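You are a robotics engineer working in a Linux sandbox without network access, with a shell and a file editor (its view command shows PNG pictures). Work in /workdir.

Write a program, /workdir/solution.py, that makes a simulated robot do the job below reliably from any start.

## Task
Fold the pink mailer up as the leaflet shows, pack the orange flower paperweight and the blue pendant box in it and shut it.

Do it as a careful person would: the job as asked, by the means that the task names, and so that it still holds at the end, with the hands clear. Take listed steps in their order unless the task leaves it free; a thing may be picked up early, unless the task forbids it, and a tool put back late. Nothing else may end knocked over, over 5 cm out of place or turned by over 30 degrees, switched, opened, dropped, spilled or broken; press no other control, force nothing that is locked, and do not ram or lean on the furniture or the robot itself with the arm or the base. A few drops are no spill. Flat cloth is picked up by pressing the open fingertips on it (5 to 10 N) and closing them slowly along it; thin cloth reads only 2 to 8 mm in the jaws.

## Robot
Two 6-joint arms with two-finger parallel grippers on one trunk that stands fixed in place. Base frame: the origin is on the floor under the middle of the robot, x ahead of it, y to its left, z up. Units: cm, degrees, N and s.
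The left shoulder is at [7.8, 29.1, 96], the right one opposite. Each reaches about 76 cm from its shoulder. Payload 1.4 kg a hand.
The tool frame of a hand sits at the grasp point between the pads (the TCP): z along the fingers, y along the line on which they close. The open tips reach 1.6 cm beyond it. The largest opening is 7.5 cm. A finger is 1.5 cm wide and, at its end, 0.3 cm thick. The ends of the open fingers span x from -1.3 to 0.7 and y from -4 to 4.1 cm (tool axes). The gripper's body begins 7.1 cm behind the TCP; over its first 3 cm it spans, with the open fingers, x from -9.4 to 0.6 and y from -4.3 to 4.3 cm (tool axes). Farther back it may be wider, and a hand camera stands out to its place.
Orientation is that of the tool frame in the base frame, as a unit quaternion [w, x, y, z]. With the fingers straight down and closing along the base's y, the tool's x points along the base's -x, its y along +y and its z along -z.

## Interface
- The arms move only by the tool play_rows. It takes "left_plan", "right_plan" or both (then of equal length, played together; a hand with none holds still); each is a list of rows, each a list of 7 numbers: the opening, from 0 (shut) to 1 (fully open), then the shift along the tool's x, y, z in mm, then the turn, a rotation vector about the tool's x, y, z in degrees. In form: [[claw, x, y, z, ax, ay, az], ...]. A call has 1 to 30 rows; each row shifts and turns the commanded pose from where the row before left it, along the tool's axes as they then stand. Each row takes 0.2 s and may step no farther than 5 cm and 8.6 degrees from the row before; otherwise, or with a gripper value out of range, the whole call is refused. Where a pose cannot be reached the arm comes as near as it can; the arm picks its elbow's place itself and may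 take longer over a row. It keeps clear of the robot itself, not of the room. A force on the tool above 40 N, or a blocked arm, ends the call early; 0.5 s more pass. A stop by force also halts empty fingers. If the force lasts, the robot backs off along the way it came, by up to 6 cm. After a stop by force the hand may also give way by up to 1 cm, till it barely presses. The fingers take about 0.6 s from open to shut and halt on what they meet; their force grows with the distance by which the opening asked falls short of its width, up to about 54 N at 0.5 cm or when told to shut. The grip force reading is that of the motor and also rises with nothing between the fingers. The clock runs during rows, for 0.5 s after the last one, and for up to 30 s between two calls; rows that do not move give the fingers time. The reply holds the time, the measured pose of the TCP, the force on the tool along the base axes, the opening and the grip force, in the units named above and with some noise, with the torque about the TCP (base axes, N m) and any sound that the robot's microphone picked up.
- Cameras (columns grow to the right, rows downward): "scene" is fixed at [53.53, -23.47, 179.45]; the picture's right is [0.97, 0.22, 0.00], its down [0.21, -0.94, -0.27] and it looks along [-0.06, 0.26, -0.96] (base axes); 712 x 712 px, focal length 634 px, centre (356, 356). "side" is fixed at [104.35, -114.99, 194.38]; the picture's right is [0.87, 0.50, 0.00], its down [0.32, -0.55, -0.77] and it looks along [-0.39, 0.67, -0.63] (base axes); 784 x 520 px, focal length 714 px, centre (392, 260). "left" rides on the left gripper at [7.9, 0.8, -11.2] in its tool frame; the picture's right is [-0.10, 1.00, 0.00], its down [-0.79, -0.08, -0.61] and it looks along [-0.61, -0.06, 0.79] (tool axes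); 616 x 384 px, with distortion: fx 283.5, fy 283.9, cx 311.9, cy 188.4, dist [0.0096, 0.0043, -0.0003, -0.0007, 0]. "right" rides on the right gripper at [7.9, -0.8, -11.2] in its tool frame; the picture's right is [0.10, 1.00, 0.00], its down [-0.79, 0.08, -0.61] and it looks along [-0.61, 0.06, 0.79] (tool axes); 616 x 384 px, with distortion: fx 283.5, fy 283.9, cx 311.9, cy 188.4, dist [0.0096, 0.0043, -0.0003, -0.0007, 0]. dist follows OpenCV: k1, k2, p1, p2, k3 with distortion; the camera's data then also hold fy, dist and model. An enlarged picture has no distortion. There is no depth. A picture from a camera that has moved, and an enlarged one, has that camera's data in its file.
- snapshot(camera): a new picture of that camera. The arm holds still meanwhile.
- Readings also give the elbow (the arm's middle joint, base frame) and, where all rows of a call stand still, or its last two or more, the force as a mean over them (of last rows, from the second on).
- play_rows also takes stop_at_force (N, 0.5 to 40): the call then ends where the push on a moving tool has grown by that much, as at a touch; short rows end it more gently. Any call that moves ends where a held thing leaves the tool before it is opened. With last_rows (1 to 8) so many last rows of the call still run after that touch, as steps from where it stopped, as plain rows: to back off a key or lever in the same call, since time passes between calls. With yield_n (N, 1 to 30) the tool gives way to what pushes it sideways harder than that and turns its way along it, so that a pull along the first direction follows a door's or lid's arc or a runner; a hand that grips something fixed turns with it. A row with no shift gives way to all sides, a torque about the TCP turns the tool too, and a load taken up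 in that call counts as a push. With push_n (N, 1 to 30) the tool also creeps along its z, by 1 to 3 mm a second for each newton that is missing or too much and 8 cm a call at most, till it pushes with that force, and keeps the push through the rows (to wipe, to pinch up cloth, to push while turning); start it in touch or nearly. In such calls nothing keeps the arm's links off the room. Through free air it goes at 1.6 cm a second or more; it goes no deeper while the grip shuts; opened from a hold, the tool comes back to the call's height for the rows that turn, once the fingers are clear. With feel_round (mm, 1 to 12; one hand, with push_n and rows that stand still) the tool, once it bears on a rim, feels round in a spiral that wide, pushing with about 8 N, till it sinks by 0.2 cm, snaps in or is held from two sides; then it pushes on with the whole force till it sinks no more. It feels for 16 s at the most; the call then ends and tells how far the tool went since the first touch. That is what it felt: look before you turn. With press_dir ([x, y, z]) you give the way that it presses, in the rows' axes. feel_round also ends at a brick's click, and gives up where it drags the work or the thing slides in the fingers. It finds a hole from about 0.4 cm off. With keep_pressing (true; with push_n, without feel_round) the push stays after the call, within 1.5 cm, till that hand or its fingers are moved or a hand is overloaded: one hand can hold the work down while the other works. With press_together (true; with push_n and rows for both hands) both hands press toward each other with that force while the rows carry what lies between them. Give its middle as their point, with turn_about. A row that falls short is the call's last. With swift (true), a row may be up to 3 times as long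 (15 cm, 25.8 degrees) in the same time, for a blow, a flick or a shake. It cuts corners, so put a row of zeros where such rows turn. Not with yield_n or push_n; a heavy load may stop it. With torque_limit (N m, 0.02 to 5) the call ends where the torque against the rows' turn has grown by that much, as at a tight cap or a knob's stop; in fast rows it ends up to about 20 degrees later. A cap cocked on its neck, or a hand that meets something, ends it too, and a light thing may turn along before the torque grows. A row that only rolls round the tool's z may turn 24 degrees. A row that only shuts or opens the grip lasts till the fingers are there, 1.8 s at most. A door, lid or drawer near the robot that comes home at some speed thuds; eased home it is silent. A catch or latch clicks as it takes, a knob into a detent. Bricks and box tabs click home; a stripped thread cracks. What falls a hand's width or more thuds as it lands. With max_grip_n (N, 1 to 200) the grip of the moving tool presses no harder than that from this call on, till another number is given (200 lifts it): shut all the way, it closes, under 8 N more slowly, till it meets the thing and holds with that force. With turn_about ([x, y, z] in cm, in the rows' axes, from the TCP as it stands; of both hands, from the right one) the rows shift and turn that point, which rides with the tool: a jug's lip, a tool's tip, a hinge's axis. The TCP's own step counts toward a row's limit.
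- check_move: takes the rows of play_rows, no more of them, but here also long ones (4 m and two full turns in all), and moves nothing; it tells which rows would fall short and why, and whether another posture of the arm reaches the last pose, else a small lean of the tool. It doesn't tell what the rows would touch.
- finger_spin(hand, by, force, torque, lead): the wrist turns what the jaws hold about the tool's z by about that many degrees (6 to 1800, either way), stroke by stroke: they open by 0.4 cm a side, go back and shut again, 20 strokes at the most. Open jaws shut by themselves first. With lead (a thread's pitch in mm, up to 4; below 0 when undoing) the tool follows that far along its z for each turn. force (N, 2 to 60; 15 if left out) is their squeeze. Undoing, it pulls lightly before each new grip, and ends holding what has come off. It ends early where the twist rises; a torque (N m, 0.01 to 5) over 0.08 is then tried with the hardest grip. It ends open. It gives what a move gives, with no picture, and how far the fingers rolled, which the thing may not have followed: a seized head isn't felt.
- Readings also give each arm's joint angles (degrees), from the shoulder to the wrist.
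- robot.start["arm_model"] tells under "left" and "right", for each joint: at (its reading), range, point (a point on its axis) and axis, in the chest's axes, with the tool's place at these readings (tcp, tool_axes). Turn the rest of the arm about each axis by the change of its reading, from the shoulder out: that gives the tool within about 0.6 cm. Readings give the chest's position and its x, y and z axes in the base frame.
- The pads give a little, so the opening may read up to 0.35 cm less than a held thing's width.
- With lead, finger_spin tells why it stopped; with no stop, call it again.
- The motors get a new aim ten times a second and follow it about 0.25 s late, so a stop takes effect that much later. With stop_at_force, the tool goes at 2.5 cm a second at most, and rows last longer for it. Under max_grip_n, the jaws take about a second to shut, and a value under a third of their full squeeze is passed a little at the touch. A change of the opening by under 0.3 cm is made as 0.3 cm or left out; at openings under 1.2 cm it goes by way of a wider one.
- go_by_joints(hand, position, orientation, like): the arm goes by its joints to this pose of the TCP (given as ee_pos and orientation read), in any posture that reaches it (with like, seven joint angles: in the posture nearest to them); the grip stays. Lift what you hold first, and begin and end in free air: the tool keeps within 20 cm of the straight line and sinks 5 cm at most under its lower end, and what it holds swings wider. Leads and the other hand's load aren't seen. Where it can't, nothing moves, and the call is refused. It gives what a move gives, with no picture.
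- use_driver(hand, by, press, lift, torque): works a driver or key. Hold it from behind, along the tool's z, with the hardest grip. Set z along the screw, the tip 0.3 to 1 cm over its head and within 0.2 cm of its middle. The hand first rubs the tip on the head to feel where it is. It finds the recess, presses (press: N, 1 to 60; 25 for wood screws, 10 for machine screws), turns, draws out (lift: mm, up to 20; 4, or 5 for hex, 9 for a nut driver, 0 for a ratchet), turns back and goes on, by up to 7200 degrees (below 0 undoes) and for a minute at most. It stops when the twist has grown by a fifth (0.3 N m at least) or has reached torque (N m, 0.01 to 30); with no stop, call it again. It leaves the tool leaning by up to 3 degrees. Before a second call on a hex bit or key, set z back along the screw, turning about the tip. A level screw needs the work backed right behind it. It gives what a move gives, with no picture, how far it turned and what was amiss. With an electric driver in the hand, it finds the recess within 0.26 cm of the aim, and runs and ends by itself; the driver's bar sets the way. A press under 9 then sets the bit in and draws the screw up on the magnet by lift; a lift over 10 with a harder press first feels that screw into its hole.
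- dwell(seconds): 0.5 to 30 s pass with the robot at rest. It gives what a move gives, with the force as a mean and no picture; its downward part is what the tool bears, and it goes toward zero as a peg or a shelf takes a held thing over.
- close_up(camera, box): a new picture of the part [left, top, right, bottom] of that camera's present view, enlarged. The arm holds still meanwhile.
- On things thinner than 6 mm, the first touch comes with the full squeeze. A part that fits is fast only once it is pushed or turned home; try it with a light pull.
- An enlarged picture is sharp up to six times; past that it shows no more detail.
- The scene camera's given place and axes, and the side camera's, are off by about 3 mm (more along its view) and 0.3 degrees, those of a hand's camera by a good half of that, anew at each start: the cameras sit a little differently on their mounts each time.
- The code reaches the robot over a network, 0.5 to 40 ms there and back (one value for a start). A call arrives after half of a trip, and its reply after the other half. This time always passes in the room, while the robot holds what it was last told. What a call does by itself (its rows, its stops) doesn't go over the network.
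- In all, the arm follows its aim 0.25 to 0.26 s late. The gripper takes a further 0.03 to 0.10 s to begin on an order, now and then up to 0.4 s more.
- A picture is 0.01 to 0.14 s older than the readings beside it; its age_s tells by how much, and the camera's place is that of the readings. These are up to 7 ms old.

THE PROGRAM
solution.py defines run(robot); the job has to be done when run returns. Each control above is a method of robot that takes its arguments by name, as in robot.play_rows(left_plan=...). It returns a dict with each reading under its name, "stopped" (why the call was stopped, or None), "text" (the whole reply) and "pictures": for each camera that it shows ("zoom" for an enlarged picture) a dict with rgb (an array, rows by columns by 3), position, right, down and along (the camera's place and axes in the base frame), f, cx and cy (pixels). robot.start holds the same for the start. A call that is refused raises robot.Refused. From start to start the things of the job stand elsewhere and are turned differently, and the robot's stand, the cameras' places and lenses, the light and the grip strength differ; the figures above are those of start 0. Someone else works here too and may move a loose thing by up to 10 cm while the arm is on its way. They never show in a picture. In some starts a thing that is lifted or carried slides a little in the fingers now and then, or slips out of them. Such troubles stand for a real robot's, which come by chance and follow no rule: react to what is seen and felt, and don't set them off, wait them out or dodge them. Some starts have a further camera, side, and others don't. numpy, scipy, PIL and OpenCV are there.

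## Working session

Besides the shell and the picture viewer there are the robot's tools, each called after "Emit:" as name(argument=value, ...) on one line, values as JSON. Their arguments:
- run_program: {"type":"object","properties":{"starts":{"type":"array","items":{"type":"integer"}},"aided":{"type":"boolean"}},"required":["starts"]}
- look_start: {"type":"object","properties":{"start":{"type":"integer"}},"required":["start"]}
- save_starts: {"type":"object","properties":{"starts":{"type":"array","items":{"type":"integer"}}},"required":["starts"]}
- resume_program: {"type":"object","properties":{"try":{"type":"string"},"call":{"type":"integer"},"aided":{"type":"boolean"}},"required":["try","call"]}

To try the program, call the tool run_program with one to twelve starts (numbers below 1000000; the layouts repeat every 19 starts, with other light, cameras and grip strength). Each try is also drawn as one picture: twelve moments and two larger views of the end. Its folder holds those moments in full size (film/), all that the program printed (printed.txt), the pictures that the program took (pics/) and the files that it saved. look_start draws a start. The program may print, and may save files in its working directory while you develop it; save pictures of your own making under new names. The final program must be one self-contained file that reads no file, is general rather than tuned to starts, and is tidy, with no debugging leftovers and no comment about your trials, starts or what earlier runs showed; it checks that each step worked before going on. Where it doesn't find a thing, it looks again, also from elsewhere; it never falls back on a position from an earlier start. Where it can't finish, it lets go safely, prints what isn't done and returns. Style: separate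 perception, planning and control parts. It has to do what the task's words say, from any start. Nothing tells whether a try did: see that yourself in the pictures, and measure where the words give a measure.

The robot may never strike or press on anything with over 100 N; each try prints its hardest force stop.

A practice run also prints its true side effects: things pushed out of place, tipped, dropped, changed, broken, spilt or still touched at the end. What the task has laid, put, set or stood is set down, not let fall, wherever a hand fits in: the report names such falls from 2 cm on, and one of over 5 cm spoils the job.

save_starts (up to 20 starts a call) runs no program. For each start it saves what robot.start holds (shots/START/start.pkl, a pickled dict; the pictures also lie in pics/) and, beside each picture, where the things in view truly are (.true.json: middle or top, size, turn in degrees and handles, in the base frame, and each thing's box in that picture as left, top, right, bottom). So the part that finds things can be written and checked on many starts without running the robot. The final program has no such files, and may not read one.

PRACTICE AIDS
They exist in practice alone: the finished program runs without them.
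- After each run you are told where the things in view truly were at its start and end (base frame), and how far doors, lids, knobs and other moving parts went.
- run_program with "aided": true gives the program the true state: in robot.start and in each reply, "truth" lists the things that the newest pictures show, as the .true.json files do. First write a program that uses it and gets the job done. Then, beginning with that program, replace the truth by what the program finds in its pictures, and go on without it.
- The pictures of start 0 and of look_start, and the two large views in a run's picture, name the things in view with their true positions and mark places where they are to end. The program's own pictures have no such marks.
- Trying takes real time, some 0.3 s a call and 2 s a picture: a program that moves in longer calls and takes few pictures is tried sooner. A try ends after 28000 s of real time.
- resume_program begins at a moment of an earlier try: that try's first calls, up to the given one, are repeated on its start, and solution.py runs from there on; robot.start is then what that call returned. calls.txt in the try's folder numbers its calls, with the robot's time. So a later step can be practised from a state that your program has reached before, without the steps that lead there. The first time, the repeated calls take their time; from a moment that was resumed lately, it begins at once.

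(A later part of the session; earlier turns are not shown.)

```bash
cd /workdir && cat src/f_skills.py
```

```text
# ============================================================================ control: skills


class Hands(Body):
    """Carries out plans."""

    def __init__(self, robot):
        super().__init__(robot)
        self.eyes = Eyes(robot, self.arms)
        self.helper, self.pinching, self.way_back, self.wary = None, False, 0.0, True
        self.locked = set()  # the sides whose tabs have clicked home

    def approach(self, scene, hand, pose):
        """Brings a hand near the mailer, and makes sure that this hasn't been moved meanwhile."""
        self.travel(scene, hand, pose)
        if self.wary and not self.helper and not self.eyes.in_place(scene.mailer):
            raise Moved("the mailer isn't where it was")

    def rest(self, scene):
        """Takes both arms out of the way, the upper one first."""
        for hand in sorted(SIDE, key=lambda hand: -self.arms[hand].tip[2]) + list(SIDE):
            arm = self.arms[hand]
            if np.abs(arm.aim_joints - REST).max() > 1:
                try:
                    self.travel(scene, hand, Pose(*forward(hand, REST), min(arm.aim.gap, 3)))
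                except Stuck:
                    self.move(hand, [arm.aim.but(3 * Z - 3 * arm.aim.R[:, 2], load=NO_LOAD)], step=1.5)

    def release(self):
        """Frees both hands from whatever they hold or press on, the helping one last."""
        for hand in sorted(SIDE, key=lambda hand: hand == self.helper):
            arm = self.arms[hand]
            if arm.tip[2] < TABLE + 22 and (hand == self.helper or arm.aim.load.any() or arm.grip > 3):
                self.let_go(hand, min(max(arm.gap + 1.5, 3), FULL_GAP))

    def take_hold(self, scene, plan):
        hand, hold, poses = OTHER[plan.hand], plan.hold, plan.hold_poses
        self.approach(scene, hand, poses[0])
        self.move(hand, poses[1:2], step=1.2)
        if hold.pinch:
            self.move(hand, [poses[1].but(gap=0)] * 3, max_grip_n=hold.pinch)
            if not 0.05 < self.arms[hand].gap < hold.thickness + 0.5:
                self.move(hand, [poses[1]] * 3 + poses[:1], step=1.5, max_grip_n=200)
                raise Stuck("the helping hand missed the card")
        turning = [pose.but(gap=0) for pose in poses[2:5] if pose.load.any()]
        self.move(hand, [poses[1].but(gap=0, load=-hold.press * Z), *turning], step=0.6, swing=3)
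        self.helper, self.pinching = hand, bool(hold.pinch)
        self.way_back = max(np.linalg.norm(poses[1].tip - poses[0].tip), 4.5)

    def let_go(self, hand, gap=3.0, back=4.5):
        """Unloads a hand, opens it if it grips, and draws it back."""
        arm = self.arms[hand]
        pose = arm.aim.but(load=NO_LOAD)
        if hand == self.helper:
            self.helper, back = None, self.way_back
        if arm.gap > 0.12 and arm.grip > 3 and gap:
            self.move(hand, [pose] + [pose.but(gap=gap)] * 3, max_grip_n=200)
            pose = pose.but(gap=gap)
        self.move(hand, [pose, pose.but(-back * pose.R[:, 2])], step=1.5)

    def work(self, hand, poses, step=1.0, swing=4.0, share=1.0, **options):
        """Moves the working hand while the helping one takes up its sideways push."""
        if not self.helper:
            return self.move(hand, poses, step, swing, **options)
        arm, helper = self.arms[hand], self.arms[self.helper]
        held = helper.aim
        for attempt in (poses, poses[-1:]):
            rows, helper_rows = [], []
            for pose in attempt:
                part = arm.rows_along([pose], step, swing)
                push = -share * pose.load[:3] * [1, 1, 0]
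                twist = np.cross(pose.tip - held.tip, push) * self.pinching
                loads = np.linspace(helper.aim.load, np.r_[push[:2], held.load[2], twist], len(part) + 1)[1:]
                rows += part
                helper_rows += [row for load in loads for row in helper.rows_to(held.but(load=load))]
            if self.play({hand: rows, self.helper: helper_rows}, **options):
                return True
        return False

    def steer(self, hand, poses, most, tolerance=0.3, tries=2, step=1.0):
        """Leads the fingertips through poses, pushing harder, up to a limit, where they lag behind."""
        arm, extra = self.arms[hand], np.zeros(3)
        for pose in poses:
            for _ in range(tries + 2 * (pose is poses[-1])):
                load = pose.load[:3] + extra
                load *= min(1, most / max(np.linalg.norm(load), 1e-6))
                self.work(hand, [pose.but(load=load)], step)
                lag = pose.tip - arm.tip
                extra = load - pose.load[:3] + 0.7 * np.linalg.solve(arm.compliance() + 0.08 * np.eye(3), lag)
                if np.linalg.norm(lag) < tolerance:
                    break

    def push_along(self, hand, poses, ways, force, lead=5):
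        """Pushes the fingertips along a path, aiming just ahead of them, and harder where they stall."""
        arm, path = self.arms[hand], finely([pose.but(load=way) for pose, way in zip(poses, ways)], 0.25)
        tips, last = np.array([pose.tip for pose in path]), len(path) - 1
        at, push, aside, stalls = 0, force, np.zeros(3), 0
        while at < last - 1 and stalls < 6:
            aim = min(at + lead, last)
            way = unit(path[at].load[:3])
            self.work(hand, [path[aim].but(load=push * way + aside)], step=1.3, swing=6)
            now = at + np.linalg.norm(tips[at:aim + 8] - arm.tip, axis=1).argmin()
            off, tangent = tips[now] - arm.tip, unit(tips[min(now + 2, last)] - tips[max(now - 2, 0)])
            aside = 0.8 * aside + 0.6 * np.linalg.solve(arm.compliance() + 0.08 * np.eye(3), off - tangent * (off @ tangent))
            push = np.clip(push + 2.2 * (0.8 - min((now - at) / (aim - at), 1.3)), 0, 2 * force + 7)
            stalls = 0 if now > at + 1 else stalls + 1
            at = now
        return at >= last - 3

    def lift_edge(self, scene, plan, press=26, grip=20):
        hand, low = plan.hand, plan.poses[1]
        down = -press * Z

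        def rolled(angle, share=1.0):
            T = turn(plan.along, angle)
            tip = plan.foot + T @ (low.tip - plan.foot)
            return Pose(tip, T @ low.R, 0, np.r_[down, share * np.cross(plan.foot - tip, down)])

        self.approach(scene, hand, plan.poses[0])
        self.move(hand, [low.but(0.4 * Z), low.but(0.4 * Z)], step=1)
        self.trim(hand)
        self.move(hand, [low.but(load=-4 * Z), low.but(load=down)], step=1)
        self.move(hand, [low.but(gap=0, load=down)] * 3, max_grip_n=grip)
        self.move(hand, [rolled(0, share) for share in (0.3, 0.6, 0.8, 1)] + [rolled(angle) for angle in np.arange(2.5, plan.roll + 2.6, 2.5)])
        self.wait(3)
        last = self.arms[hand].aim.but(gap=FULL_GAP)
        self.move(hand, [last] * 3, max_grip_n=200)
        self.move(hand, [last.but(load=NO_LOAD), plan.poses[-1].but(gap=FULL_GAP)], step=1.5)

    def sweep(self, scene, plan):
        """Folds a panel well past its place and holds it there, so that it springs back to its place."""
        hand, entry = plan.hand, len(plan.poses) - len(plan.angles)
        self.take_hold(scene, plan)
        self.travel(scene, hand, plan.poses[0])
        self.move(hand, plan.poses[1:entry], step=0.9)
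        self.trim(hand, 0.25, 1)
        self.push_along(hand, plan.poses[entry - 1:], plan.ways[:1] + plan.ways, plan.force)
        self.wait(10)
        clear = np.abs(plan.angles - (SPRING_BACK * plan.angles[-1] - 22)).argmin()
        back = plan.poses[entry + clear:-1][::-1]
        self.work(hand, [*back, back[-1].but(-0.5 * plan.ways[clear] - 5 * back[-1].R[:, 2])], step=1.5)
        self.let_go(self.helper)

    def turn_by_ear(self, scene, plan):
        hand, poses = plan.hand, plan.poses
        self.take_hold(scene, plan)
        self.travel(scene, hand, poses[0])
        self.move(hand, poses[1:3], step=0.9)
        self.move(hand, [poses[2].but(gap=0)] * 3, max_grip_n=28)
        if self.arms[hand].gap > 0.05:
            self.work(hand, [pose.but(gap=0) for pose in poses[3:]], step=0.6, swing=3)
            self.wait(10)
            self.work(hand, [pose.but(gap=0) for pose in poses[-2:-4:-1]], step=0.6, swing=3)
        self.let_go(hand, poses[0].gap)
        self.let_go(self.helper)

    def turn_flap(self, scene, plan):
        hand, poses = plan.hand, plan.poses
        self.take_hold(scene, plan)
        self.travel(scene, hand, poses[0])
        self.move(hand, poses[1:2], step=1.2)
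        self.move(hand, [poses[1].but(gap=0)] * 3, max_grip_n=35)
        if self.arms[hand].gap > 0.05:
            turning = [pose.but(gap=0) for pose in poses[2:]]
            self.work(hand, turning, step=0.6, swing=4)
            self.wait(10)
            self.work(hand, turning[-2:-4:-1], step=0.6, swing=4)
        self.let_go(hand, poses[0].gap)
        self.let_go(self.helper)

    def squeeze_flap(self, scene, plan):
        hand, poses = plan.hand, plan.poses
        if plan.hold:
            self.take_hold(scene, plan)
        self.approach(scene, hand, poses[0])
        self.trim(hand)
        self.work(hand, poses[1:plan.shut], step=0.5)
        self.work(hand, [poses[plan.shut]] * 3 + poses[plan.shut:plan.held + 1], step=0.6, swing=3, max_grip_n=25)
        self.wait(10)
        self.work(hand, [pose for pose in poses[plan.held + 1:] for _ in range(2)], max_grip_n=200)
        if plan.hold:
            self.let_go(self.helper)

    def shut_lid(self, scene, plan):
        hand, poses = plan.hand, plan.poses
        self.approach(scene, hand, poses[0])
        self.trim(hand)
        self.heard = ""
        for pose in poses[1:-1]:
            self.move(hand, [pose], step=0.4, swing=3)
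        for force in (10, 18):
            self.move(hand, [poses[-2].but(load=-force * Z)] * 2)
        self.wait(10)
        self.move(hand, [poses[-2].but(load=NO_LOAD), poses[-1]])

    def crease_top(self, scene, plan):
        hand, poses = plan.hand, plan.creasing
        inward = -scene.mailer.way(outward(hand), 0)
        self.travel(scene, hand, poses[0])
        self.move(hand, poses[1:3], step=1)
        self.steer(hand, poses[3:-1], 5)
        presses = [poses[-2].but(load=side * inward - down * Z) for down, side in ((6, 3), (12, 6), (18, 9), (24, 10), (28, 8))]
        self.work(hand, [pose for press in presses for pose in (press, press)] + [poses[-1].but(load=3 * inward - 26 * Z)], share=0.7)
        self.wait(10)
        last = poses[-1]
        self.work(hand, [last, last.but(2 * Z), last.but(3 * Z - 4 * last.R[:, 2])])

    def roll_in(self, scene, plan):
        """Rolls a creased side flap in and rocks the jaws on it; tells whether its tab clicked home."""
        hand, arm = plan.hand, self.arms[plan.hand]
        self.travel(scene, hand, plan.rolling[0])
        self.trim(hand)
        self.steer(hand, plan.rolling[1:], 6, step=0.6)
        self.heard = ""
        level, tilted = plan.rocking
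        for grip in (12, 15, 19):
            self.work(hand, [tilted.but(gap=arm.gap + 0.6)] * 2, swing=3, max_grip_n=200)
            self.work(hand, [tilted] * 3, max_grip_n=grip)
            for _ in range(2):  # one stroke lifts the tab over the base, the other sinks it into its slot
                self.work(hand, [level.but((arm.tip - level.tip) * Z + 0.2 * Z, load=level.load + np.r_[3 * Z, 0, 0, 0])] * 2, swing=2)
                self.work(hand, [tilted.but(load=tilted.load - np.r_[1.5 * Z, 0, 0, 0])] * 2, swing=2)
                if "click" in self.heard:
                    break
            if "click" in self.heard:
                break
        self.work(hand, [level.but(load=NO_LOAD)], swing=2)
        self.let_go(hand)
        return "click" in self.heard

    def fold_side(self, scene, plan):
        self.take_hold(scene, plan)
        standing = scene.mailer.folded({BACK: PROPPED + 2})
        if plan.creasing:
            self.crease_top(scene.having(standing), plan)
            standing = standing.folded(dict(zip(side_flap(plan.hand), CREASED)))
        if self.roll_in(scene.having(standing), plan):
            self.locked.add(plan.hand)
        self.let_go(self.helper)

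    def shift(self, scene, plan):
        hand, poses = plan.hand, plan.poses
        self.approach(scene, hand, poses[0])
        self.move(hand, poses[1:2], step=1.5)
        self.move(hand, [poses[1].but(gap=0)] * 3, max_grip_n=20)
        if self.arms[hand].gap > 0.05:
            self.move(hand, [pose.but(gap=0) for pose in poses[2:]], step=1.5, swing=4)
        self.let_go(hand)

    def drag(self, scene, plan, press=8):
        routes = {"left": plan.poses, "right": plan.hold_poses}
        self.travel(scene, "left", routes["left"][0])
        self.approach(scene, "right", routes["right"][0])

        def pressed(poses):
            sliding = [b.but(load=press * (TABLE_FRICTION * unit(b.tip - a.tip) - Z)) for a, b in zip(poses[1:], poses[2:])]
            return [poses[1], poses[1].but(load=-press * Z), *sliding, sliding[-1], poses[-1], poses[-1].but(3 * Z)]

        self.move_both({hand: pressed(poses) for hand, poses in routes.items()}, step=0.8)

    def carry(self, scene, plan, level):
        """Takes an item and sets it down; level gives the height of what it stands on."""
        hand, item, arm = plan.hand, plan.item, self.arms[plan.hand]
        above, take, over, put = plan.poses
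        self.travel(scene, hand, above)
        seen = find_item(self.eyes.view(hand), item.name, level) or find_item(self.eyes.view("scene"), item.name, level)
        if self.wary and (seen is None or np.linalg.norm(seen.foot - item.foot) > 1.5 or item.name == BOX and abs(wrap(seen.yaw - item.yaw, 180)) > 12):
            raise Moved(f"the {item.name} isn't where it was")
        if seen is not None and np.linalg.norm(seen.foot - item.foot) < 1.5:
            take = take.but(take.R[:, 1] * ((seen.foot - item.foot) @ take.R[:, 1]))
        self.move(hand, [take.but(2.5 * Z)] * 2, step=1.5)
        self.trim(hand)
        self.move(hand, [take] * 2, step=0.8)
        self.trim(hand, 0.2, 1)
        holds = lambda: abs(arm.gap - plan.width) < 0.9
        if arm.tip[2] < take.tip[2] + 0.7:
            self.move(hand, [take.but(gap=0)] * 6, max_grip_n=14)
        if not holds() or arm.aim.gap:
            self.move(hand, [take] * 3 + [above], step=1.5, max_grip_n=200)
            raise Stuck(f"the jaws missed the {item.name}")
        if self.move(hand, [above.but(gap=0)], step=1.5) and holds():
            self.travel(plan.others, hand, over.but(gap=0), plan.cargo)
            self.trim(hand, 0.2, 1)
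        if not holds():
            raise Stuck(f"the {item.name} slipped out")
        self.set_down(hand, put)

    def set_down(self, hand, pose):
        arm = self.arms[hand]
        self.move(hand, [pose.but(gap=0), pose.but(gap=0, load=-2 * Z)], step=0.8)
        free = pose.but(gap=min(arm.gap + 1.1, FULL_GAP))
        self.move(hand, [free] * 3, max_grip_n=200)
        self.move(hand, [free.but((TABLE + CARRYING + 0.5 - pose.tip[2]) * Z)], step=1.2)
```

```bash
cd /workdir && cat src/g_job.py
```

```text
# ============================================================================ the job


class Job:
    """Looks, chooses the next step, has it done, and looks again."""

    def __init__(self, robot):
        self.hands = Hands(robot)
        self.eyes, self.scene = self.hands.eyes, None
        self.board, self.items, self.packed = None, {}, False

    @property
    def mailer(self):
        return self.scene.mailer

    def stages(self):
        return [
            ("find the things", self.get_ready),
            ("fold up the front wall", lambda: self.work_through(front_wall_step)),
            ("fold up the back wall", lambda: self.work_through(back_wall_step)),
            ("fold in the ears", lambda: self.work_through(ear_step)),
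            ("roll in the sides", lambda: self.work_through(lambda folds, tries: side_step(folds, tries, self.hands.locked))),
            ("pack the paperweight and the pendant box", self.pack),
            ("fold in the lid's wings", lambda: self.work_through(wing_step)),
            ("tuck the lid in", lambda: self.work_through(lid_step)),
        ]

    # ---------------------------------------------------------------- looking

    def level(self, point):
        """The height of what would carry an item at a place."""
        on_board = self.board and self.board.block().distance(np.r_[point[:2], TABLE]) < 0.3
        return TABLE + (BOARD_HEIGHT if on_board else CARD if self.in_tray(point) else 0)

    def in_tray(self, point):
        return (np.abs((point - self.mailer.origin) @ self.mailer.axes)[:2] < [WALL_U, HALF_DEPTH]).all()

    def note_item(self, item):
        if item and (not self.scene.table or self.scene.table.distance(item.foot) < 0):
            self.items[item.name] = item
            self.scene.things[item.name] = item.block()
            return item
        return None

    def note_loose_things(self, view):
        """Takes in whatever a view from above shows of the board and the items."""
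        self.board = find_board(view, self.board)
        if self.board:
            self.scene.things["board"] = self.board.block()
        for name in SEATS:
            self.note_item(find_item(view, name, self.level))

    def note_furniture(self, view):
        leaflet = find_leaflet(view, self.mailer)
        if leaflet:
            corner, axes = find_table(view, leaflet, self.mailer.origin)
            self.scene.things.update(leaflet=leaflet, wall=Block((-TABLE_WIDTH - 30, -10, 0), (-TABLE_WIDTH, 80, 120), corner, axes))
            self.scene.table = Block((-TABLE_WIDTH, 0, -99), (0, 60, 99), corner, axes)

    def views_from_above(self):
        """Views of the whole table, with the arms at rest and then swung either way."""
        for swing in (0, -35, 30):
            for hand in SIDE:
                self.hands.travel(self.scene, hand, Pose(*forward(hand, REST + [swing, 0, 0, 0, 0, 0]), FULL_GAP))
            yield self.eyes.view("scene")

    def views_of(self, point):
        """Ever more views of a place, and then of the whole table."""
        yield self.eyes.view("scene", point, 16)
        for hand in SIDE:
            plan = plan_viewpoint(self.scene, hand, point, 30)
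            if plan.cost < FAIR:
                self.hands.travel(self.scene, hand, plan.poses[0])
                view = self.eyes.view(hand)
                self.hands.rest(self.scene)
                yield view
        yield from self.views_from_above()

    def locate(self, name, near):
        """Looks for an item till it is seen."""
        for view in self.views_of(near):
            if self.note_item(find_item(view, name, self.level)):
                self.hands.rest(self.scene)
                return self.items[name]
        raise Stuck(f"the {name} isn't to be seen")

    def survey(self):
        """Finds everything from above."""
        for view in self.views_from_above():
            self.scene.mailer = fit_place(view, search_mailer(view, self.mailer, range(-180, 180, 4)))
            self.note_furniture(view)
            self.note_loose_things(view)
            if self.scene.table and self.board and len(self.items) == len(SEATS) and agreement(view, self.mailer, 0.5)[0] > 0.4:
                return
        if not self.scene.table:
            raise Stuck("the table and the leaflet aren't to be seen")

    def calibrate(self):
        """Looks at the flat blank with each hand's camera in several postures, and learns where the hands truly are."""
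        for _ in range(3):
            self.hands.rest(self.scene)
            self.scene.mailer = self.find_mailer(self.eyes.view_of(self.mailer))[0]
            shots = [("scene", self.eyes.as_given("scene", self.mailer.at(0, 6), 27))]
            for hand in SIDE:
                for pose in plan_tour(self.scene, hand):
                    self.hands.travel(self.scene, hand, pose)
                    self.hands.wait(0.5)
                    shots.append((hand, self.eyes.as_given(hand)))
                self.hands.rest(self.scene)
            if self.eyes.in_place(self.mailer) and np.median(self.eyes.calibrate(self.mailer, shots)) > 0.6:
                return
        raise Stuck("the hands' cameras don't agree on where the mailer lies")

    def get_ready(self):
        self.scene = Scene(Mailer((40, 0), -90), {})
        self.survey()
        self.calibrate()
        self.look()

    def find_mailer(self, view):
        """The mailer's place as a view from above shows it, and that view; a new one if it has been moved out of it."""
        mailer = fit_place(view, self.mailer)
        if agreement(view, mailer)[0] > 0.6:
            return mailer, view
        whole = self.eyes.view("scene")
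        found = fit_place(whole, search_mailer(whole, self.mailer, range(-100, 101, 4)))
        again = self.eyes.view_of(found)
        return max((mailer, view), (fit_place(again, found), again), key=lambda pair: agreement(pair[1], pair[0])[0])

    def look(self, doubtful=()):
        """Takes the arms out of the way and sees how the mailer lies and is folded, and where the items are."""
        self.hands.rest(self.scene)
        mailer, above = self.find_mailer(self.eyes.view_of(self.mailer))
        self.scene.mailer = fit_mailer(above, [self.eyes.view_of(mailer, hand) for hand in SIDE], mailer, doubtful)
        if not self.packed:
            self.note_loose_things(self.eyes.view("scene"))

    # ---------------------------------------------------------------- folding

    def move_mailer(self, goal):
        """Takes the mailer toward a place, leg by leg."""
        for _ in range(10):
            if stride(self.mailer.place, goal) < 2:
                return
            plan = plan_move(self.scene, goal)
            if plan.cost > RISKY:
                return
            (self.hands.drag if plan.hold_poses else self.hands.shift)(self.scene, plan)
            self.scene.mailer = self.mailer.put(plan.end)
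            self.look()

    def make_room(self, planner, favourite):
        """A plan for a step, for which the mailer is first moved if it has to be."""
        plan = planner(self.scene)
        for _ in range(2):
            if plan.cost > FAIR:
                self.move_mailer(find_place(self.scene, planner, favourite))
                plan = planner(self.scene)
        if plan.cost > RISKY:
            raise Stuck("the arms can't get at it")
        return plan

    def attempt(self, step):
        try:
            plan = self.make_room(step.planner, step.place)
            getattr(self.hands, step.skill)(self.scene, plan)
            self.scene.mailer = self.mailer.folded(step.folds)
        except Stuck as trouble:
            print(f"Trying to {step.name}: {trouble}")
            self.hands.release()
        self.look(step.folds)

    def work_through(self, next_step):
        """Takes steps, each chosen by the folds as they are seen, till none is left."""
        tries = Counter()
        while step := next_step(self.mailer.folds, tries):
            if tries[step.name] == 5:
                raise Stuck(f"failed to {step.name}")
            self.hands.wary = tries[step.name] < 3
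            self.attempt(step)
            tries[step.name] += 1

    # ---------------------------------------------------------------- packing

    def is_packed(self, item):
        return all(self.in_tray(corner) for corner in item.corners())

    def next_carry(self, loose):
        """The plan that brings an item into the tray, or first to a place from which that is easier."""
        def planner(scene):
            plan = cheapest(plan_packing(scene, item) for item in loose)
            return plan if plan.cost < EASY else cheapest([plan, plan_parking(scene, plan.item)])

        return self.make_room(planner, TRAY_PLACE)

    def pack(self):
        """Carries the items into the tray till both are seen lying in it."""
        places = {name: self.items[name].foot if name in self.items else self.mailer.origin for name in SEATS}
        for attempt in range(12):
            items = [self.locate(name, place) for name, place in places.items()]
            places = {item.name: item.foot for item in items}
            loose = [item for item in items if not self.is_packed(item)]
            if not loose:
                self.packed = True
                for name in SEATS:
                    del self.scene.things[name]
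                return
            self.hands.wary = attempt < 8
            try:
                plan = self.next_carry(loose)
                self.hands.carry(self.scene, plan, self.level)
                places[plan.item.name] = plan.foot
                del self.scene.things[plan.item.name]
            except Stuck as trouble:
                print(f"Trying to pack: {trouble}")
                self.hands.release()
            self.look()
        raise Stuck("failed to pack " + " and ".join(item.name for item in loose))


def run(robot):
    job = Job(robot)
    stages = job.stages()
    for done, (_, stage) in enumerate(stages):
        try:
            stage()
        except Stuck as trouble:
            job.hands.release()
            job.hands.rest(job.scene)
            print(f"Stopped: {trouble}. Not done: " + "; ".join(name for name, _ in stages[done:]) + ".")
            return
    print("The mailer is folded, packed and shut.")
```

```bash
cd /workdir && cat runs/083_start0/printed.txt | cut -c1-260 | head -120
```

```text
STAGE find the things
   in_place [ 0. -0. -0.] 0.86 566
   calibrate (array([0.88, 0.66, 0.77, 0.77, 0.75, 0.64, 0.76, 0.74, 0.72, 0.69, 0.74, 0.69, 0.65, 0.71, 0.68]), {'scene': array([ 0.22, -0.13,  0.41,  0.21,  0.23, -0.27]), 'left': array([-0.08,  0.1 ,  0.61,  0.08,  0.06,  0.14]), 'right': array([-0.  , -0.0
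LOOK [ 39.3  14.2 -57.9] FW=-3 BW=-1 L=1 RBE=-1 RLW=-1 cpu 1.2
TRUE [ 39.1  13.8 -58. ]  | err [0.2 0.4 0.1] 
MARK 56  stage 0 t 0 real 90
TOUCH left 0.0 [0.31 0.27] [-0.08 -0.09]
TOUCH left 32.0 [0.34 0.29] [-0.04  0.1 ]
TOUCH right 24.0 [0.14 0.01] [-0.45  0.24]
TOUCH right 32.0 [0.18 0.06] [-0.4   0.21]
STAGE fold up the front wall
STEP raise the edge of the front wall
  plan left 1
   in_place [ 0.28  0.26 -0.07] 0.88 463
LOOK [ 39.32  14.26 -57.8 ] FW=-3 BW=-1 L=1 RFE=-1 RBE=-2 ROW=-2 RLW=-1 cpu 1.6
TRUE [ 39.1  13.8 -58. ]  | err [0.22 0.46 0.2 ] FW=-4
MARK 102  stage 1 t 0 real 160
STEP raise the edge of the front wall
  plan left 1
   in_place [-0.01  0.03 -0.03] 0.89 463
LOOK [ 39.48  14.31 -58.08] FW=15 L=1 TF=-1 RBE=-1 ROW=-2 RWT=1 RIW=1 LFE=2 cpu 1.6
TRUE [ 39.2  13.9 -58. ] FW=20 | err [ 0.28  0.41 -0.08] FW=-4
MARK 118  stage 1 t 0 real 192
STEP fold up the front wall
  plan right 12
   in_place [-0.    0.03 -0.04] 0.82 451
TEXT 124 ['stopped in row 6 (right hand): the force on the tool passed its limit at 40 N (the readings are from after the stop); the commanded pose is now the measured one']
TEXT 138 ['left hand out of reach, approached as far as the arm can: row 13 (row 13: joint 4 at its end (1 is at the shoulder); short by 1.3 cm and 4.0 degrees)']
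TEXT 139 ['left hand out of reach, approached as far as the arm can: row 1 (row 1: joint 4 at its end (1 is at the shoulder); short by 1.3 cm and 1.0 degrees)']
LOOK [ 44.67  20.4  -41.14] FW=17 RBE=-1 ROW=-2 RWT=1 LFE=2 cpu 2.3
TRUE [ 44.5  20.  -41. ] FW=19 | err [ 0.17  0.4  -0.14] 
MARK 147  stage 1 t 0 real 253
STEP fold up the front wall
  plan right 8
   in_place [ 0.01  0.01 -0.02] 0.77 418
TEXT 153 ['stopped in row 6 (right hand): the force on the tool passed its limit at 40 N (the readings are from after the stop); the commanded pose is now the measured one']
TEXT 166 ['left hand out of reach, approached as far as the arm can: row 9 (row 9: joint 4 at its end (1 is at the shoulder); short by 1.0 cm and 2.0 degrees)']
TEXT 167 ['left hand out of reach, approached as far as the arm can: row 1 (row 1: joint 4 at its end (1 is at the shoulder); short by 1.3 cm and 1.0 degrees)']
LOOK [ 48.38  27.01 -29.9 ] FW=19 cpu 2.3
TRUE [ 48.2  26.6 -30. ] FW=20 | err [0.18 0.41 0.1 ] 
MARK 175  stage 1 t 0 real 311
STEP fold up the front wall
  plan right 13
   in_place [0.01 0.02 0.01] 0.76 352
TEXT 187 ['left hand out of reach, approached as far as the arm can: row 1 (row 1: the arm would meet the other arm; short by 0.5 cm and 1.0 degrees)']
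TEXT 188 ['right hand out of reach, approached as far as the arm can: row 1 (row 1: the arm would meet the other arm; short by 2.2 cm and 4.0 degrees)']
TEXT 189 ['left hand out of reach, approached as far as the arm can: row 1 (row 1: the arm would meet the other arm; short by 3.0 cm and 7.0 degrees)', 'right hand out of reach, approached as far as the arm can: row 1 (row 1: the arm would meet the other arm; 
TEXT 190 ['left hand out of reach, approached as far as the arm can: row 1 (row 1: the arm would meet the other arm; short by 1.8 cm and 3.0 degrees)', 'right hand out of reach, approached as far as the arm can: row 1 (row 1: the arm would meet the other arm; 
LOOK [ 48.38  27.67 -28.74] FW=37 LWT=-1 LLW=-1 cpu 2.3
TRUE [ 48.2  27.3 -29. ] FW=37 | err [0.18 0.37 0.26] 
MARK 205  stage 1 t 0 real 374
STEP fold up the front wall
  plan right 14
LOOK [ 48.73  28.07 -27.19] FW=95 RFE=-3 RBE=-2 ROW=-1 cpu 1.8
TRUE [ 48.6  27.6 -27. ] FW=94 RFE=-38 LFE=-38 | err [ 0.13  0.47 -0.19] RFE=35 LFE=38
MARK 234  stage 1 t 0 real 434
STAGE fold up the back wall
STEP raise the edge of the left back ear
  plan left 15
   in_place [-0.   -0.   -0.06] 0.73 430
LOOK [ 48.56  28.16 -28.04] FW=94 BW=-1 L=1 RFE=-4 RBE=-3 ROW=-2 LBE=17 LOW=-2 LIW=1 cpu 1.6
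TRUE [ 48.4  27.7 -28. ] FW=94 RFE=-38 LFE=-38 LBE=19 | err [ 0.16  0.46 -0.04] RFE=34 LFE=39
MARK 250  stage 2 t 0 real 468
STEP fold the back wall to 52 degrees
   find_place [ 38.  12. -78.] cpu 0.9
  move to [ 38.  12. -78.]
   plan_move (array([ 43.4 ,  19.84, -52.24]), 'left', np.float64(0.4), [array([-3.  , -4.92,  3.29])]) cpu 0.3
   in_place [ 0.   -0.02 -0.01] 0.76 370
LOOK [ 42.92  19.61 -51.66] FW=95 TF=1 RFE=-3 RBE=-3 ROW=-2 RLW=-1 LFE=-2 LBE=17 LIW=1 cpu 1.2
TRUE [ 42.7  19.1 -52. ] FW=94 RFE=-38 LFE=-38 LBE=19 | err [0.22 0.51 0.34] RFE=36 RBE=-3 LFE=36
MARK 262  stage 2 t 0 real 486
   plan_move (array([ 38.,  12., -78.]), 'left', np.float64(0.4), [array([-3.  , -4.9 ,  3.29])]) cpu 0.3
   in_place [-0.    0.    0.02] 0.76 420
LOOK [ 37.48  11.97 -77.43] FW=95 TF=1 RFE=-2 RBE=-3 ROW=-2 RLW=-2 LFE=-4 LBE=19 cpu 1.3
TRUE [ 37.3  11.5 -78. ] FW=94 RFE=-38 LFE=-38 LBE=19 | err [0.18 0.47 0.57] RFE=36 RBE=-3 LFE=34
MARK 274  stage 2 t 0 real 503
  plan left 21
   in_place [ 0.    0.01 -0.01] 0.93 391
LOOK [ 37.48  11.92 -77.52] FW=95 BW=20 RFE=-3 RBE=-2 ROW=-2 RWT=1 RLW=-1 LFE=-6 LBE=26 LOW=1 LWT=-1 LLW=1 cpu 3.1
TRUE [ 37.3  11.5 -78. ] FW=94 BW=20 RFE=-38 LFE=-38 LBE=26 | err [0.18 0.42 0.48] RFE=36 LFE=33
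MARK 293  stage 2 t 0 real 554
STEP fold the back wall to 88 degrees
  plan left 28
   in_place [-0.    0.02 -0.01] 0.86 362
LOOK [ 37.19  11.97 -74.74] FW=95 BW=43 L=-1 RFE=-3 RBE=-1 ROW=-1 RWT=1 LFE=-6 LBE=27 LOW=1 LWT=-1 LLW=1 cpu 3.2
TRUE [ 36.9  11.6 -75. ] FW=94 BW=42 RFE=-38 LFE=-38 LBE=26 | err [0.29 0.37 0.26] RFE=35 LFE=33
MARK 312  stage 2 t 0 real 610
```

```bash
cd /workdir && for s in 2 5 7 14 15; do echo == $s; grep -E "TOUCH|calibrate" runs/083_start$s/printed.txt | cut -c1-700; done
```

```text
== 2
   calibrate (array([0.83, 0.77, 0.58, 0.8 , 0.6 , 0.85, 0.7 , 0.68, 0.75, 0.78, 0.65, 0.78, 0.67, 0.82, 0.79]), {'scene': array([ 0.01,  0.19,  0.81, -0.33,  0.  ,  0.2 ]), 'left': array([ 0.1 ,  0.01,  0.57,  0.06,  0.13, -0.02]), 'right': array([ 0.1 , -0.06,  0.44,  0.1 , -0.06, -0.02])}, [array([-0.34, -0.25, -0.2 ,  0.07, -0.15,  0.26, -0.02,  0.27,  0.06]), array([ 0.15,  0.11, -0.16, -0.54,  0.05,  0.2 ,  0.07, -0.11,  0.19])]) cpu 11.3
TOUCH left 0.0 [0.23 0.2 ] [ 0.23 -0.14]
TOUCH left 32.0 [0.25 0.2 ] [0.13 0.13]
TOUCH right 24.0 [ 0.08 -0.01] [-0.18  0.04]
TOUCH right 32.0 [0.16 0.03] [-0.21 -0.2 ]
== 5
   calibrate (array([0.86, 0.68, 0.68, 0.79, 0.61, 0.79, 0.6 , 0.71, 0.67, 0.61, 0.66, 0.67, 0.67, 0.71, 0.68]), {'scene': array([-0.02,  0.08,  0.91, -0.04,  0.06,  0.06]), 'left': array([-0.02, -0.  ,  0.55,  0.1 ,  0.  , -0.13]), 'right': array([ 0.1 , -0.14,  0.43,  0.03,  0.02,  0.18])}, [array([ 0.39, -0.24,  0.41, -2.16,  1.21,  1.74, -0.19,  0.3 ,  0.42]), array([ 0.39,  0.22, -0.59, -0.89,  0.5 ,  1.8 ,  0.14, -0.34,  0.15])]) cpu 11.6
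TOUCH left 0.0 [0.27 0.24] [-0.23  0.23]
TOUCH left 32.0 [0.34 0.28] [-0.06  0.15]
TOUCH right 16.0 [ 0.05 -0.04] [-0.28 -0.21]
TOUCH right 32.0 [ 0.06 -0.03] [-0.17 -0.16]
== 7
   calibrate (array([0.87, 0.73, 0.74, 0.75, 0.73, 0.72, 0.67, 0.71, 0.61, 0.69, 0.69, 0.77, 0.8 , 0.68, 0.69]), {'scene': array([-0.11, -0.06,  0.53,  0.02, -0.16, -0.01]), 'left': array([-0.01, -0.1 ,  0.23,  0.04, -0.08, -0.01]), 'right': array([ 0.08, -0.16,  0.69,  0.27, -0.07,  0.01])}, [array([-0.21, -0.66,  0.38,  0.74, -0.56, -2.63,  0.14,  0.11, -0.06]), array([-0.34,  0.2 , -0.72,  0.81, -0.74,  1.24, -0.03, -0.29, -0.34])]) cpu 11.4
TOUCH left 8.0 [0.27 0.18] [-0.02 -0.23]
TOUCH left 32.0 [0.27 0.19] [-0.1   0.06]
TOUCH right 56.0 [-0.07 -0.26] [-0.27 -0.13]
== 14
   calibrate (array([0.72, 0.64, 0.7 , 0.54, 0.76, 0.72, 0.41, 0.57, 0.77, 0.75, 0.7 , 0.73, 0.6 , 0.54, 0.63]), {'scene': array([-0.  , -0.2 ,  0.15,  0.1 ,  0.07, -0.21]), 'left': array([-0.02, -0.19,  0.67,  0.37, -0.04, -0.1 ]), 'right': array([-0.08, -0.03,  0.24,  0.11, -0.18, -0.04])}, [array([-0.89, -0.42,  0.73,  2.6 , -2.75,  0.79,  1.11,  0.27,  0.07]), array([-0.3 , -0.51,  0.03, -0.54,  0.63,  1.45, -0.76, -0.37, -0.08])]) cpu 11.6
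TOUCH left 0.0 [0.23 0.2 ] [ 0.18 -0.35]
TOUCH left 32.0 [0.22 0.17] [ 0.23 -0.04]
TOUCH right 8.0 [0.17 0.1 ] [ 0.26 -0.22]
TOUCH right 32.0 [0.2  0.14] [ 0.12 -0.09]
== 15
   calibrate (array([0.84, 0.66, 0.77, 0.78, 0.8 , 0.66, 0.67, 0.71, 0.49, 0.78, 0.77, 0.71, 0.45, 0.65, 0.47]), {'scene': array([-0.08, -0.02, -0.09,  0.14, -0.07, -0.03]), 'left': array([0.05, 0.18, 0.56, 0.25, 0.04, 0.12]), 'right': array([ 0.08, -0.41,  0.27, -0.06,  0.11, -0.05])}, [array([-0.22,  0.16,  0.16, -0.06, -2.01, -2.52,  0.08,  0.3 ,  0.44]), array([-0.29, -0.02,  0.16,  0.89, -0.42, -1.32,  0.1 , -0.33,  0.06])]) cpu 11.7
TOUCH left 0.0 [0.26 0.24] [-0.26 -0.01]
TOUCH left 32.0 [0.35 0.28] [ 0.67 -0.09]
TOUCH right 16.0 [0.18 0.06] [-0.15 -0.1 ]
TOUCH right 32.0 [0.23 0.14] [-0.05 -0.08]
```

```bash
cd /workdir && sed -n 116,150p runs/083_start0/calls.txt | cut -c1-330; ls runs/083_start0 runs/083_start0/film; cat tools/lib.py
```

```text
116 194.7 s close_up
117 194.8 s close_up
118 195.9 s snapshot
119 205.7 s play_rows
120 205.8 s close_up
121 207.1 s play_rows
122 208.7 s play_rows
123 211.9 s play_rows
124 213.8 s play_rows
125 214.7 s play_rows
126 215.7 s play_rows
127 216.6 s play_rows
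128 217.4 s play_rows
129 218.2 s play_rows
130 219.0 s play_rows
131 220.0 s play_rows
132 220.7 s play_rows
133 221.5 s play_rows
134 222.3 s play_rows
135 232.9 s dwell
136 235.8 s play_rows
137 238.2 s play_rows
138 241.4 s play_rows
139 242.2 s play_rows
140 245.6 s play_rows
141 246.8 s play_rows
142 246.8 s close_up
143 247.0 s snapshot
144 247.3 s close_up
145 247.5 s close_up
146 247.6 s close_up
147 248.8 s snapshot
148 255.8 s play_rows
149 255.8 s close_up
150 257.2 s play_rows
runs/083_start0:
calls.txt
film
film.png
mark_102.pkl
mark_118.pkl
mark_147.pkl
mark_175.pkl
mark_205.pkl
mark_234.pkl
mark_250.pkl
mark_262.pkl
mark_274.pkl
mark_293.pkl
mark_312.pkl
mark_56.pkl
pics
printed.txt
solution.py

runs/083_start0/film:
00_0s.png
01_40s.png
02_66s.png
03_110s.png
04_140s.png
05_196s.png
06_246s.png
07_298s.png
08_348s.png
09_450s.png
10_513s.png
11_562s.png
"""from lib import * : library without the experiment"""
import sys,types,json,pickle,glob,os,time,re
mod=types.ModuleType('sol'); sys.modules['sol']=mod; G=mod.__dict__
for f in 'a_geom b_model b_sight b_things b_eyes c_plan e_steps e_move e_order d_ctrl f_skills g_job dev2'.split():
    p=f'/workdir/src/{f}.py'
    if os.path.exists(p): exec(compile(open(p).read(),p,'exec'),G)
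globals().update({k:v for k,v in G.items() if not k.startswith('__')})
def pic(path):
    d=json.load(open(path[:-4]+'.json')); d['rgb']=cv2.imread(path)[...,::-1].copy(); return d
def draw(path,view,m,size=712):
    im=cv2.imread(path); k=size/im.shape[1]; im=cv2.resize(im,None,fx=k,fy=k); e=Edges(m,view,.3)
    for p,w in zip(view.project(rim_points(m,e.which)[0]),e.matches): cv2.circle(im,tuple(np.int32(np.round(p*k*4))),4,(0,255,0) if w>.5 else (255,0,0),-1,cv2.LINE_AA,2)
    return im
def sheet(ims,cols,out='/workdir/pics/m.png'):
    H=max(i.shape[0] for i in ims);W=max(i.shape[1] for i in ims); o=np.zeros((H*((len(ims)-1)//cols+1),W*cols,3),np.uint8)
    for k,i in enumerate(ims): o[k//cols*H:,k%cols*W:][:i.shape[0],:i.shape[1]]=i
    cv2.imwrite(out,o)
def marked(run,name):
    n,T,_=pickle.loads(zlib.decompress(open(f'/workdir/runs/{run}/mark_{name}.pkl','rb').read())); m=T['pink mailer']
    return Mailer(m['centre'],m['yaw'],{k:t['now'] for k,t in T.items() if 'now' in t})
```

```bash
cd /workdir && for s in 5 14 ; do echo == $s; grep -vE "TOUCH|calibrate|in_place|MARK" runs/083_start$s/printed.txt | cut -c1-230 | head -60; done
```

```text
== 5
STAGE find the things
LOOK [  34.98   20.44 -127.41] FW=2 RFE=-2 LOW=2 cpu 1.2
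TRUE [  34.5   20.2 -128. ]  | err [0.48 0.24 0.59] 
STAGE fold up the front wall
STEP raise the edge of the front wall
  plan left 4
TEXT 92 ["left hand out of reach, approached as far as the arm can: row 4 (row 4: the arm would meet the robot's body; short by 0.9 cm and 2.0 degrees)"]
TEXT 93 ["left hand out of reach, approached as far as the arm can: row 1 (row 1: the arm would meet the robot's body; short by 2.5 cm and 5.0 degrees)"]
TEXT 94 ["left hand out of reach, approached as far as the arm can: row 1 (row 1: the arm would meet the robot's body; short by 2.2 cm and 4.0 degrees)"]
LOOK [  34.25   20.6  -126.79] FW=2 BW=-1 L=1 RFE=-2 RBE=-1 LBE=1 LOW=2 LWT=-1 LIW=-1 cpu 1.7
TRUE [  33.8   20.4 -127. ]  | err [0.45 0.2  0.21] 
STEP raise the edge of the front wall
  plan left 5
TEXT 103 ["stopped in row 11 (left hand): the arm was blocked (arm near the robot's body); the commanded pose is now the measured one"]
Trying to raise the edge of the front wall: the left arm was stopped on its way
LOOK [  34.26   20.6  -126.8 ] FW=3 RFE=-2 LBE=2 LOW=2 LWT=-1 LIW=-1 cpu 1.6
TRUE [  33.8   20.4 -127. ]  | err [0.46 0.2  0.2 ] FW=3
STEP raise the edge of the front wall
  plan left 5
TEXT 114 ["left hand out of reach, approached as far as the arm can: row 2 (row 2: the arm would meet the robot's body; short by 0.5 cm and 1.0 degrees)"]
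TEXT 115 ["left hand out of reach, approached as far as the arm can: row 1 (row 1: the arm would meet the robot's body; short by 2.2 cm and 4.0 degrees)"]
TEXT 116 ["left hand out of reach, approached as far as the arm can: row 1 (row 1: the arm would meet the robot's body; short by 1.1 cm and 2.0 degrees)"]
LOOK [  34.26   20.14 -125.78] FW=3 BW=-1 L=1 RFE=-2 LBE=2 LOW=2 LWT=-1 LIW=-1 cpu 1.7
TRUE [  33.8   19.9 -126. ]  | err [0.46 0.24 0.22] 
STEP raise the edge of the front wall
  plan left 5
TEXT 126 ["left hand out of reach, approached as far as the arm can: row 1 (row 1: the arm would meet the robot's body; short by 0.4 cm and 0.0 degrees)"]
TEXT 127 ["left hand out of reach, approached as far as the arm can: row 1 (row 1: the arm would meet the robot's body; short by 0.8 cm and 2.0 degrees)"]
TEXT 128 ["left hand out of reach, approached as far as the arm can: row 1 (row 1: the arm would meet the robot's body; short by 1.1 cm and 1.0 degrees)"]
TEXT 129 ["left hand out of reach, approached as far as the arm can: row 1 (row 1: the arm would meet the robot's body; short by 0.8 cm and 1.0 degrees)"]
LOOK [  35.3    20.17 -126.22] FW=2 BW=-1 L=1 RFE=-2 LBE=1 LOW=2 LWT=-2 LIW=-1 cpu 1.8
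TRUE [  34.8   19.9 -126. ]  | err [ 0.5   0.27 -0.22] 
STEP raise the edge of the front wall
  plan left 4
TEXT 142 ["left hand out of reach, approached as far as the arm can: row 2 (row 2: the arm would meet the robot's body; short by 0.8 cm and 2.0 degrees)"]
TEXT 143 ["left hand out of reach, approached as far as the arm can: row 1 (row 1: the arm would meet the robot's body; short by 2.3 cm and 5.0 degrees)"]
TEXT 144 ["left hand out of reach, approached as far as the arm can: row 1 (row 1: the arm would meet the robot's body; short by 0.8 cm and 2.0 degrees)"]
TEXT 147 ['stopped in row 2 (left hand): the arm was blocked (hand on something outside); the commanded pose is now the measured one']
LOOK [  36.59   20.78 -127.94] FW=3 L=1 RFE=-2 LBE=2 LOW=3 LWT=-2 LIW=-1 cpu 1.7
TRUE [  36.1   20.5 -128. ]  | err [0.49 0.28 0.06] 
STUCK failed to raise the edge of the front wall
== 14
STAGE find the things
LOOK [ 22.33   9.4  -50.3 ] FW=2 LLW=1 cpu 1.1
TRUE [ 22.6   9.7 -50. ]  | err [-0.27 -0.3  -0.3 ] 
STAGE fold up the front wall
STEP raise the edge of the front wall
   find_place [ 26.   9. -54.] cpu 0.3
  move to [ 26.   9. -54.]
   plan_move (array([ 26.,   9., -54.]), 'left', np.float64(9.5), [array([ 0. , 15.5,  0.3]), array([17. ,  0. ,  0.3])]) cpu 2.3
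LOOK [ 25.5    8.7  -51.34] FW=3 RFE=-1 LLW=1 cpu 1.1
TRUE [ 25.7   9.  -51. ]  | err [-0.2  -0.3  -0.34] FW=3
  plan left 37
LOOK [ 26.14   9.12 -50.42] FW=32 TF=1 RFE=-4 LOW=-1 LWT=1 LIW=1 LLW=2 cpu 1.5
TRUE [ 26.4   9.4 -50. ] FW=22 | err [-0.26 -0.28 -0.42] FW=10 RFE=-4
STEP fold up the front wall
   find_place [ 30.  18. -46.] cpu 24.9
  move to [ 30.  18. -46.]
   plan_move (array([ 30.,  18., -46.]), 'left', np.float64(10.8), [array([ 0. , 15.5,  0.3]), array([17.  , -0.  ,  0.43])]) cpu 2.2
LOOK [ 29.75  16.64 -45.8 ] FW=29 RFE=-4 ROW=-1 LFE=-2 LLW=1 cpu 1.1
TRUE [ 30.1  17.  -46. ] FW=22 | err [-0.35 -0.36  0.2 ] FW=6 RFE=-4
  plan right 41
TEXT 131 ["left hand out of reach, approached as far as the arm can: row 2 (row 2: the arm would meet the robot's body; short by 0.8 cm and 2.0 degrees)"]
TEXT 132 ["left hand out of reach, approached as far as the arm can: row 2 (row 2: the arm would meet the robot's body; short by 4.0 cm and 7.0 degrees)"]
TEXT 133 ["left hand out of reach, approached as far as the arm can: row 1 (row 1: the arm would meet the robot's body; short by 1.8 cm and 3.0 degrees)"]
TEXT 134 ["left hand out of reach, approached as far as the arm can: row 1 (row 1: the arm would meet the robot's body; short by 1.3 cm and 2.0 degrees)"]
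TEXT 135 ["left hand out of reach, approached as far as the arm can: row 1 (row 1: the arm would meet the robot's body; short by 2.1 cm and 4.0 degrees)"]
TEXT 136 ["left hand out of reach, approached as far as the arm can: row 1 (row 1: the arm would meet the robot's body; short by 2.3 cm and 4.0 degrees)"]
TEXT 137 ["left hand out of reach, approached as far as the arm can: row 1 (row 1: the arm would meet the robot's body; short by 2.2 cm and 4.0 degrees)"]
TEXT 138 ["left hand out of reach, approached as far as the arm can: row 1 (row 1: the arm would meet the robot's body; short by 2.6 cm and 5.0 degrees)"]
TEXT 139 ["left hand out of reach, approached as far as the arm can: row 1 (row 1: the arm would meet the robot's body; short by 2.5 cm and 5.0 degrees)"]
TEXT 140 ["left hand out of reach, approached as far as the arm can: row 1 (row 1: the arm would meet the robot's body; short by 2.3 cm and 5.0 degrees)"]
TEXT 142 ["left hand out of reach, approached as far as the arm can: row 1 (row 1: the arm would meet the robot's body; short by 1.5 cm and 3.0 degrees)"]
TEXT 143 ["left hand out of reach, approached as far as the arm can: row 1 (row 1: the arm would meet the robot's body; short by 0.4 cm and 1.0 degrees)"]
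TEXT 144 ["left hand out of reach, approached as far as the arm can: row 1 (row 1: the arm would meet the robot's body; short by 0.5 cm and 1.0 degrees)"]
LOOK [ 29.63  18.68 -48.09] FW=47 BW=-1 L=1 RBE=-1 ROW=-2 RWT=1 RIW=1 RLW=-1 LLW=1 cpu 1.6
TRUE [ 30.  19. -48.] FW=48 | err [-0.37 -0.32 -0.09] 
STEP fold up the front wall
  plan right 17
TEXT 153 ['stopped in row 3 (left hand): the force on the tool passed its limit at 48 N (the readings are from after the stop); the commanded pose is now the measured one']
TEXT 158 ["left hand out of reach, approached as far as the arm can: row 2 (row 2: the arm would meet the robot's body; short by 0.7 cm and 1.0 degrees)"]
TEXT 159 ["left hand out of reach, approached as far as the arm can: row 1 (row 1: the arm would meet the robot's body; short by 1.6 cm and 5.0 degrees)"]
TEXT 160 ["left hand out of reach, approached as far as the arm can: row 1 (row 1: the arm would meet the robot's body; short by 2.0 cm and 4.0 degrees)"]
TEXT 161 ["left hand out of reach, approached as far as the arm can: row 2 (row 2: the arm would meet the robot's body; short by 0.9 cm and 2.0 degrees)"]
TEXT 162 ["left hand out of reach, approached as far as the arm can: row 1 (row 1: the arm would meet the robot's body; short by 2.4 cm and 5.0 degrees)"]
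TEXT 163 ["left hand out of reach, approached as far as the arm can: row 1 (row 1: the arm would meet the robot's body; short by 2.9 cm and 6.0 degrees)"]
TEXT 164 ["left hand out of reach, approached as far as the arm can: row 1 (row 1: the arm would meet the robot's body; short by 2.2 cm and 5.0 degrees)"]
TEXT 165 ["left hand out of reach, approached as far as the arm can: row 1 (row 1: the arm would meet the robot's body; short by 2.2 cm and 5.0 degrees)"]
TEXT 167 ["left hand out of reach, approached as far as the arm can: row 1 (row 1: the arm would meet the robot's body; short by 1.3 cm and 3.0 degrees)"]
TEXT 168 ["left hand out of reach, approached as far as the arm can: row 1 (row 1: the arm would meet the robot's body; short by 0.7 cm and 1.0 degrees)"]
TEXT 169 ["left hand out of reach, approached as far as the arm can: row 1 (row 1: the arm would meet the robot's body; short by 0.7 cm and 1.0 degrees)"]
LOOK [ 30.64  16.61 -42.07] FW=47 BW=-1 L=1 RBE=-1 ROW=-2 RWT=1 RIW=1 RLW=-1 LLW=1 cpu 1.6
TRUE [ 31.   16.9 -42. ] FW=48 | err [-0.36 -0.29 -0.07] 
STEP fold up the front wall
  plan right 10
Trying to fold up the front wall: the mailer isn't where it was
LOOK [ 30.24  15.86 -40.67] FW=47 BW=-1 TF=1 RBE=-1 ROW=-2 RWT=1 RIW=1 LLW=1 cpu 1.6
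TRUE [ 30.6  16.2 -41. ] FW=48 | err [-0.36 -0.34  0.33] 
STEP fold up the front wall
  plan right 10
TEXT 185 ['stopped in row 5 (left hand): the force on the tool passed its limit at 43 N (the readings are from after the stop); the commanded pose is now the measured one']
LOOK [31.   17.87  3.95] FW=43 ROW=-1 RIW=1 RLW=-2 LIW=2 cpu 2.2
```

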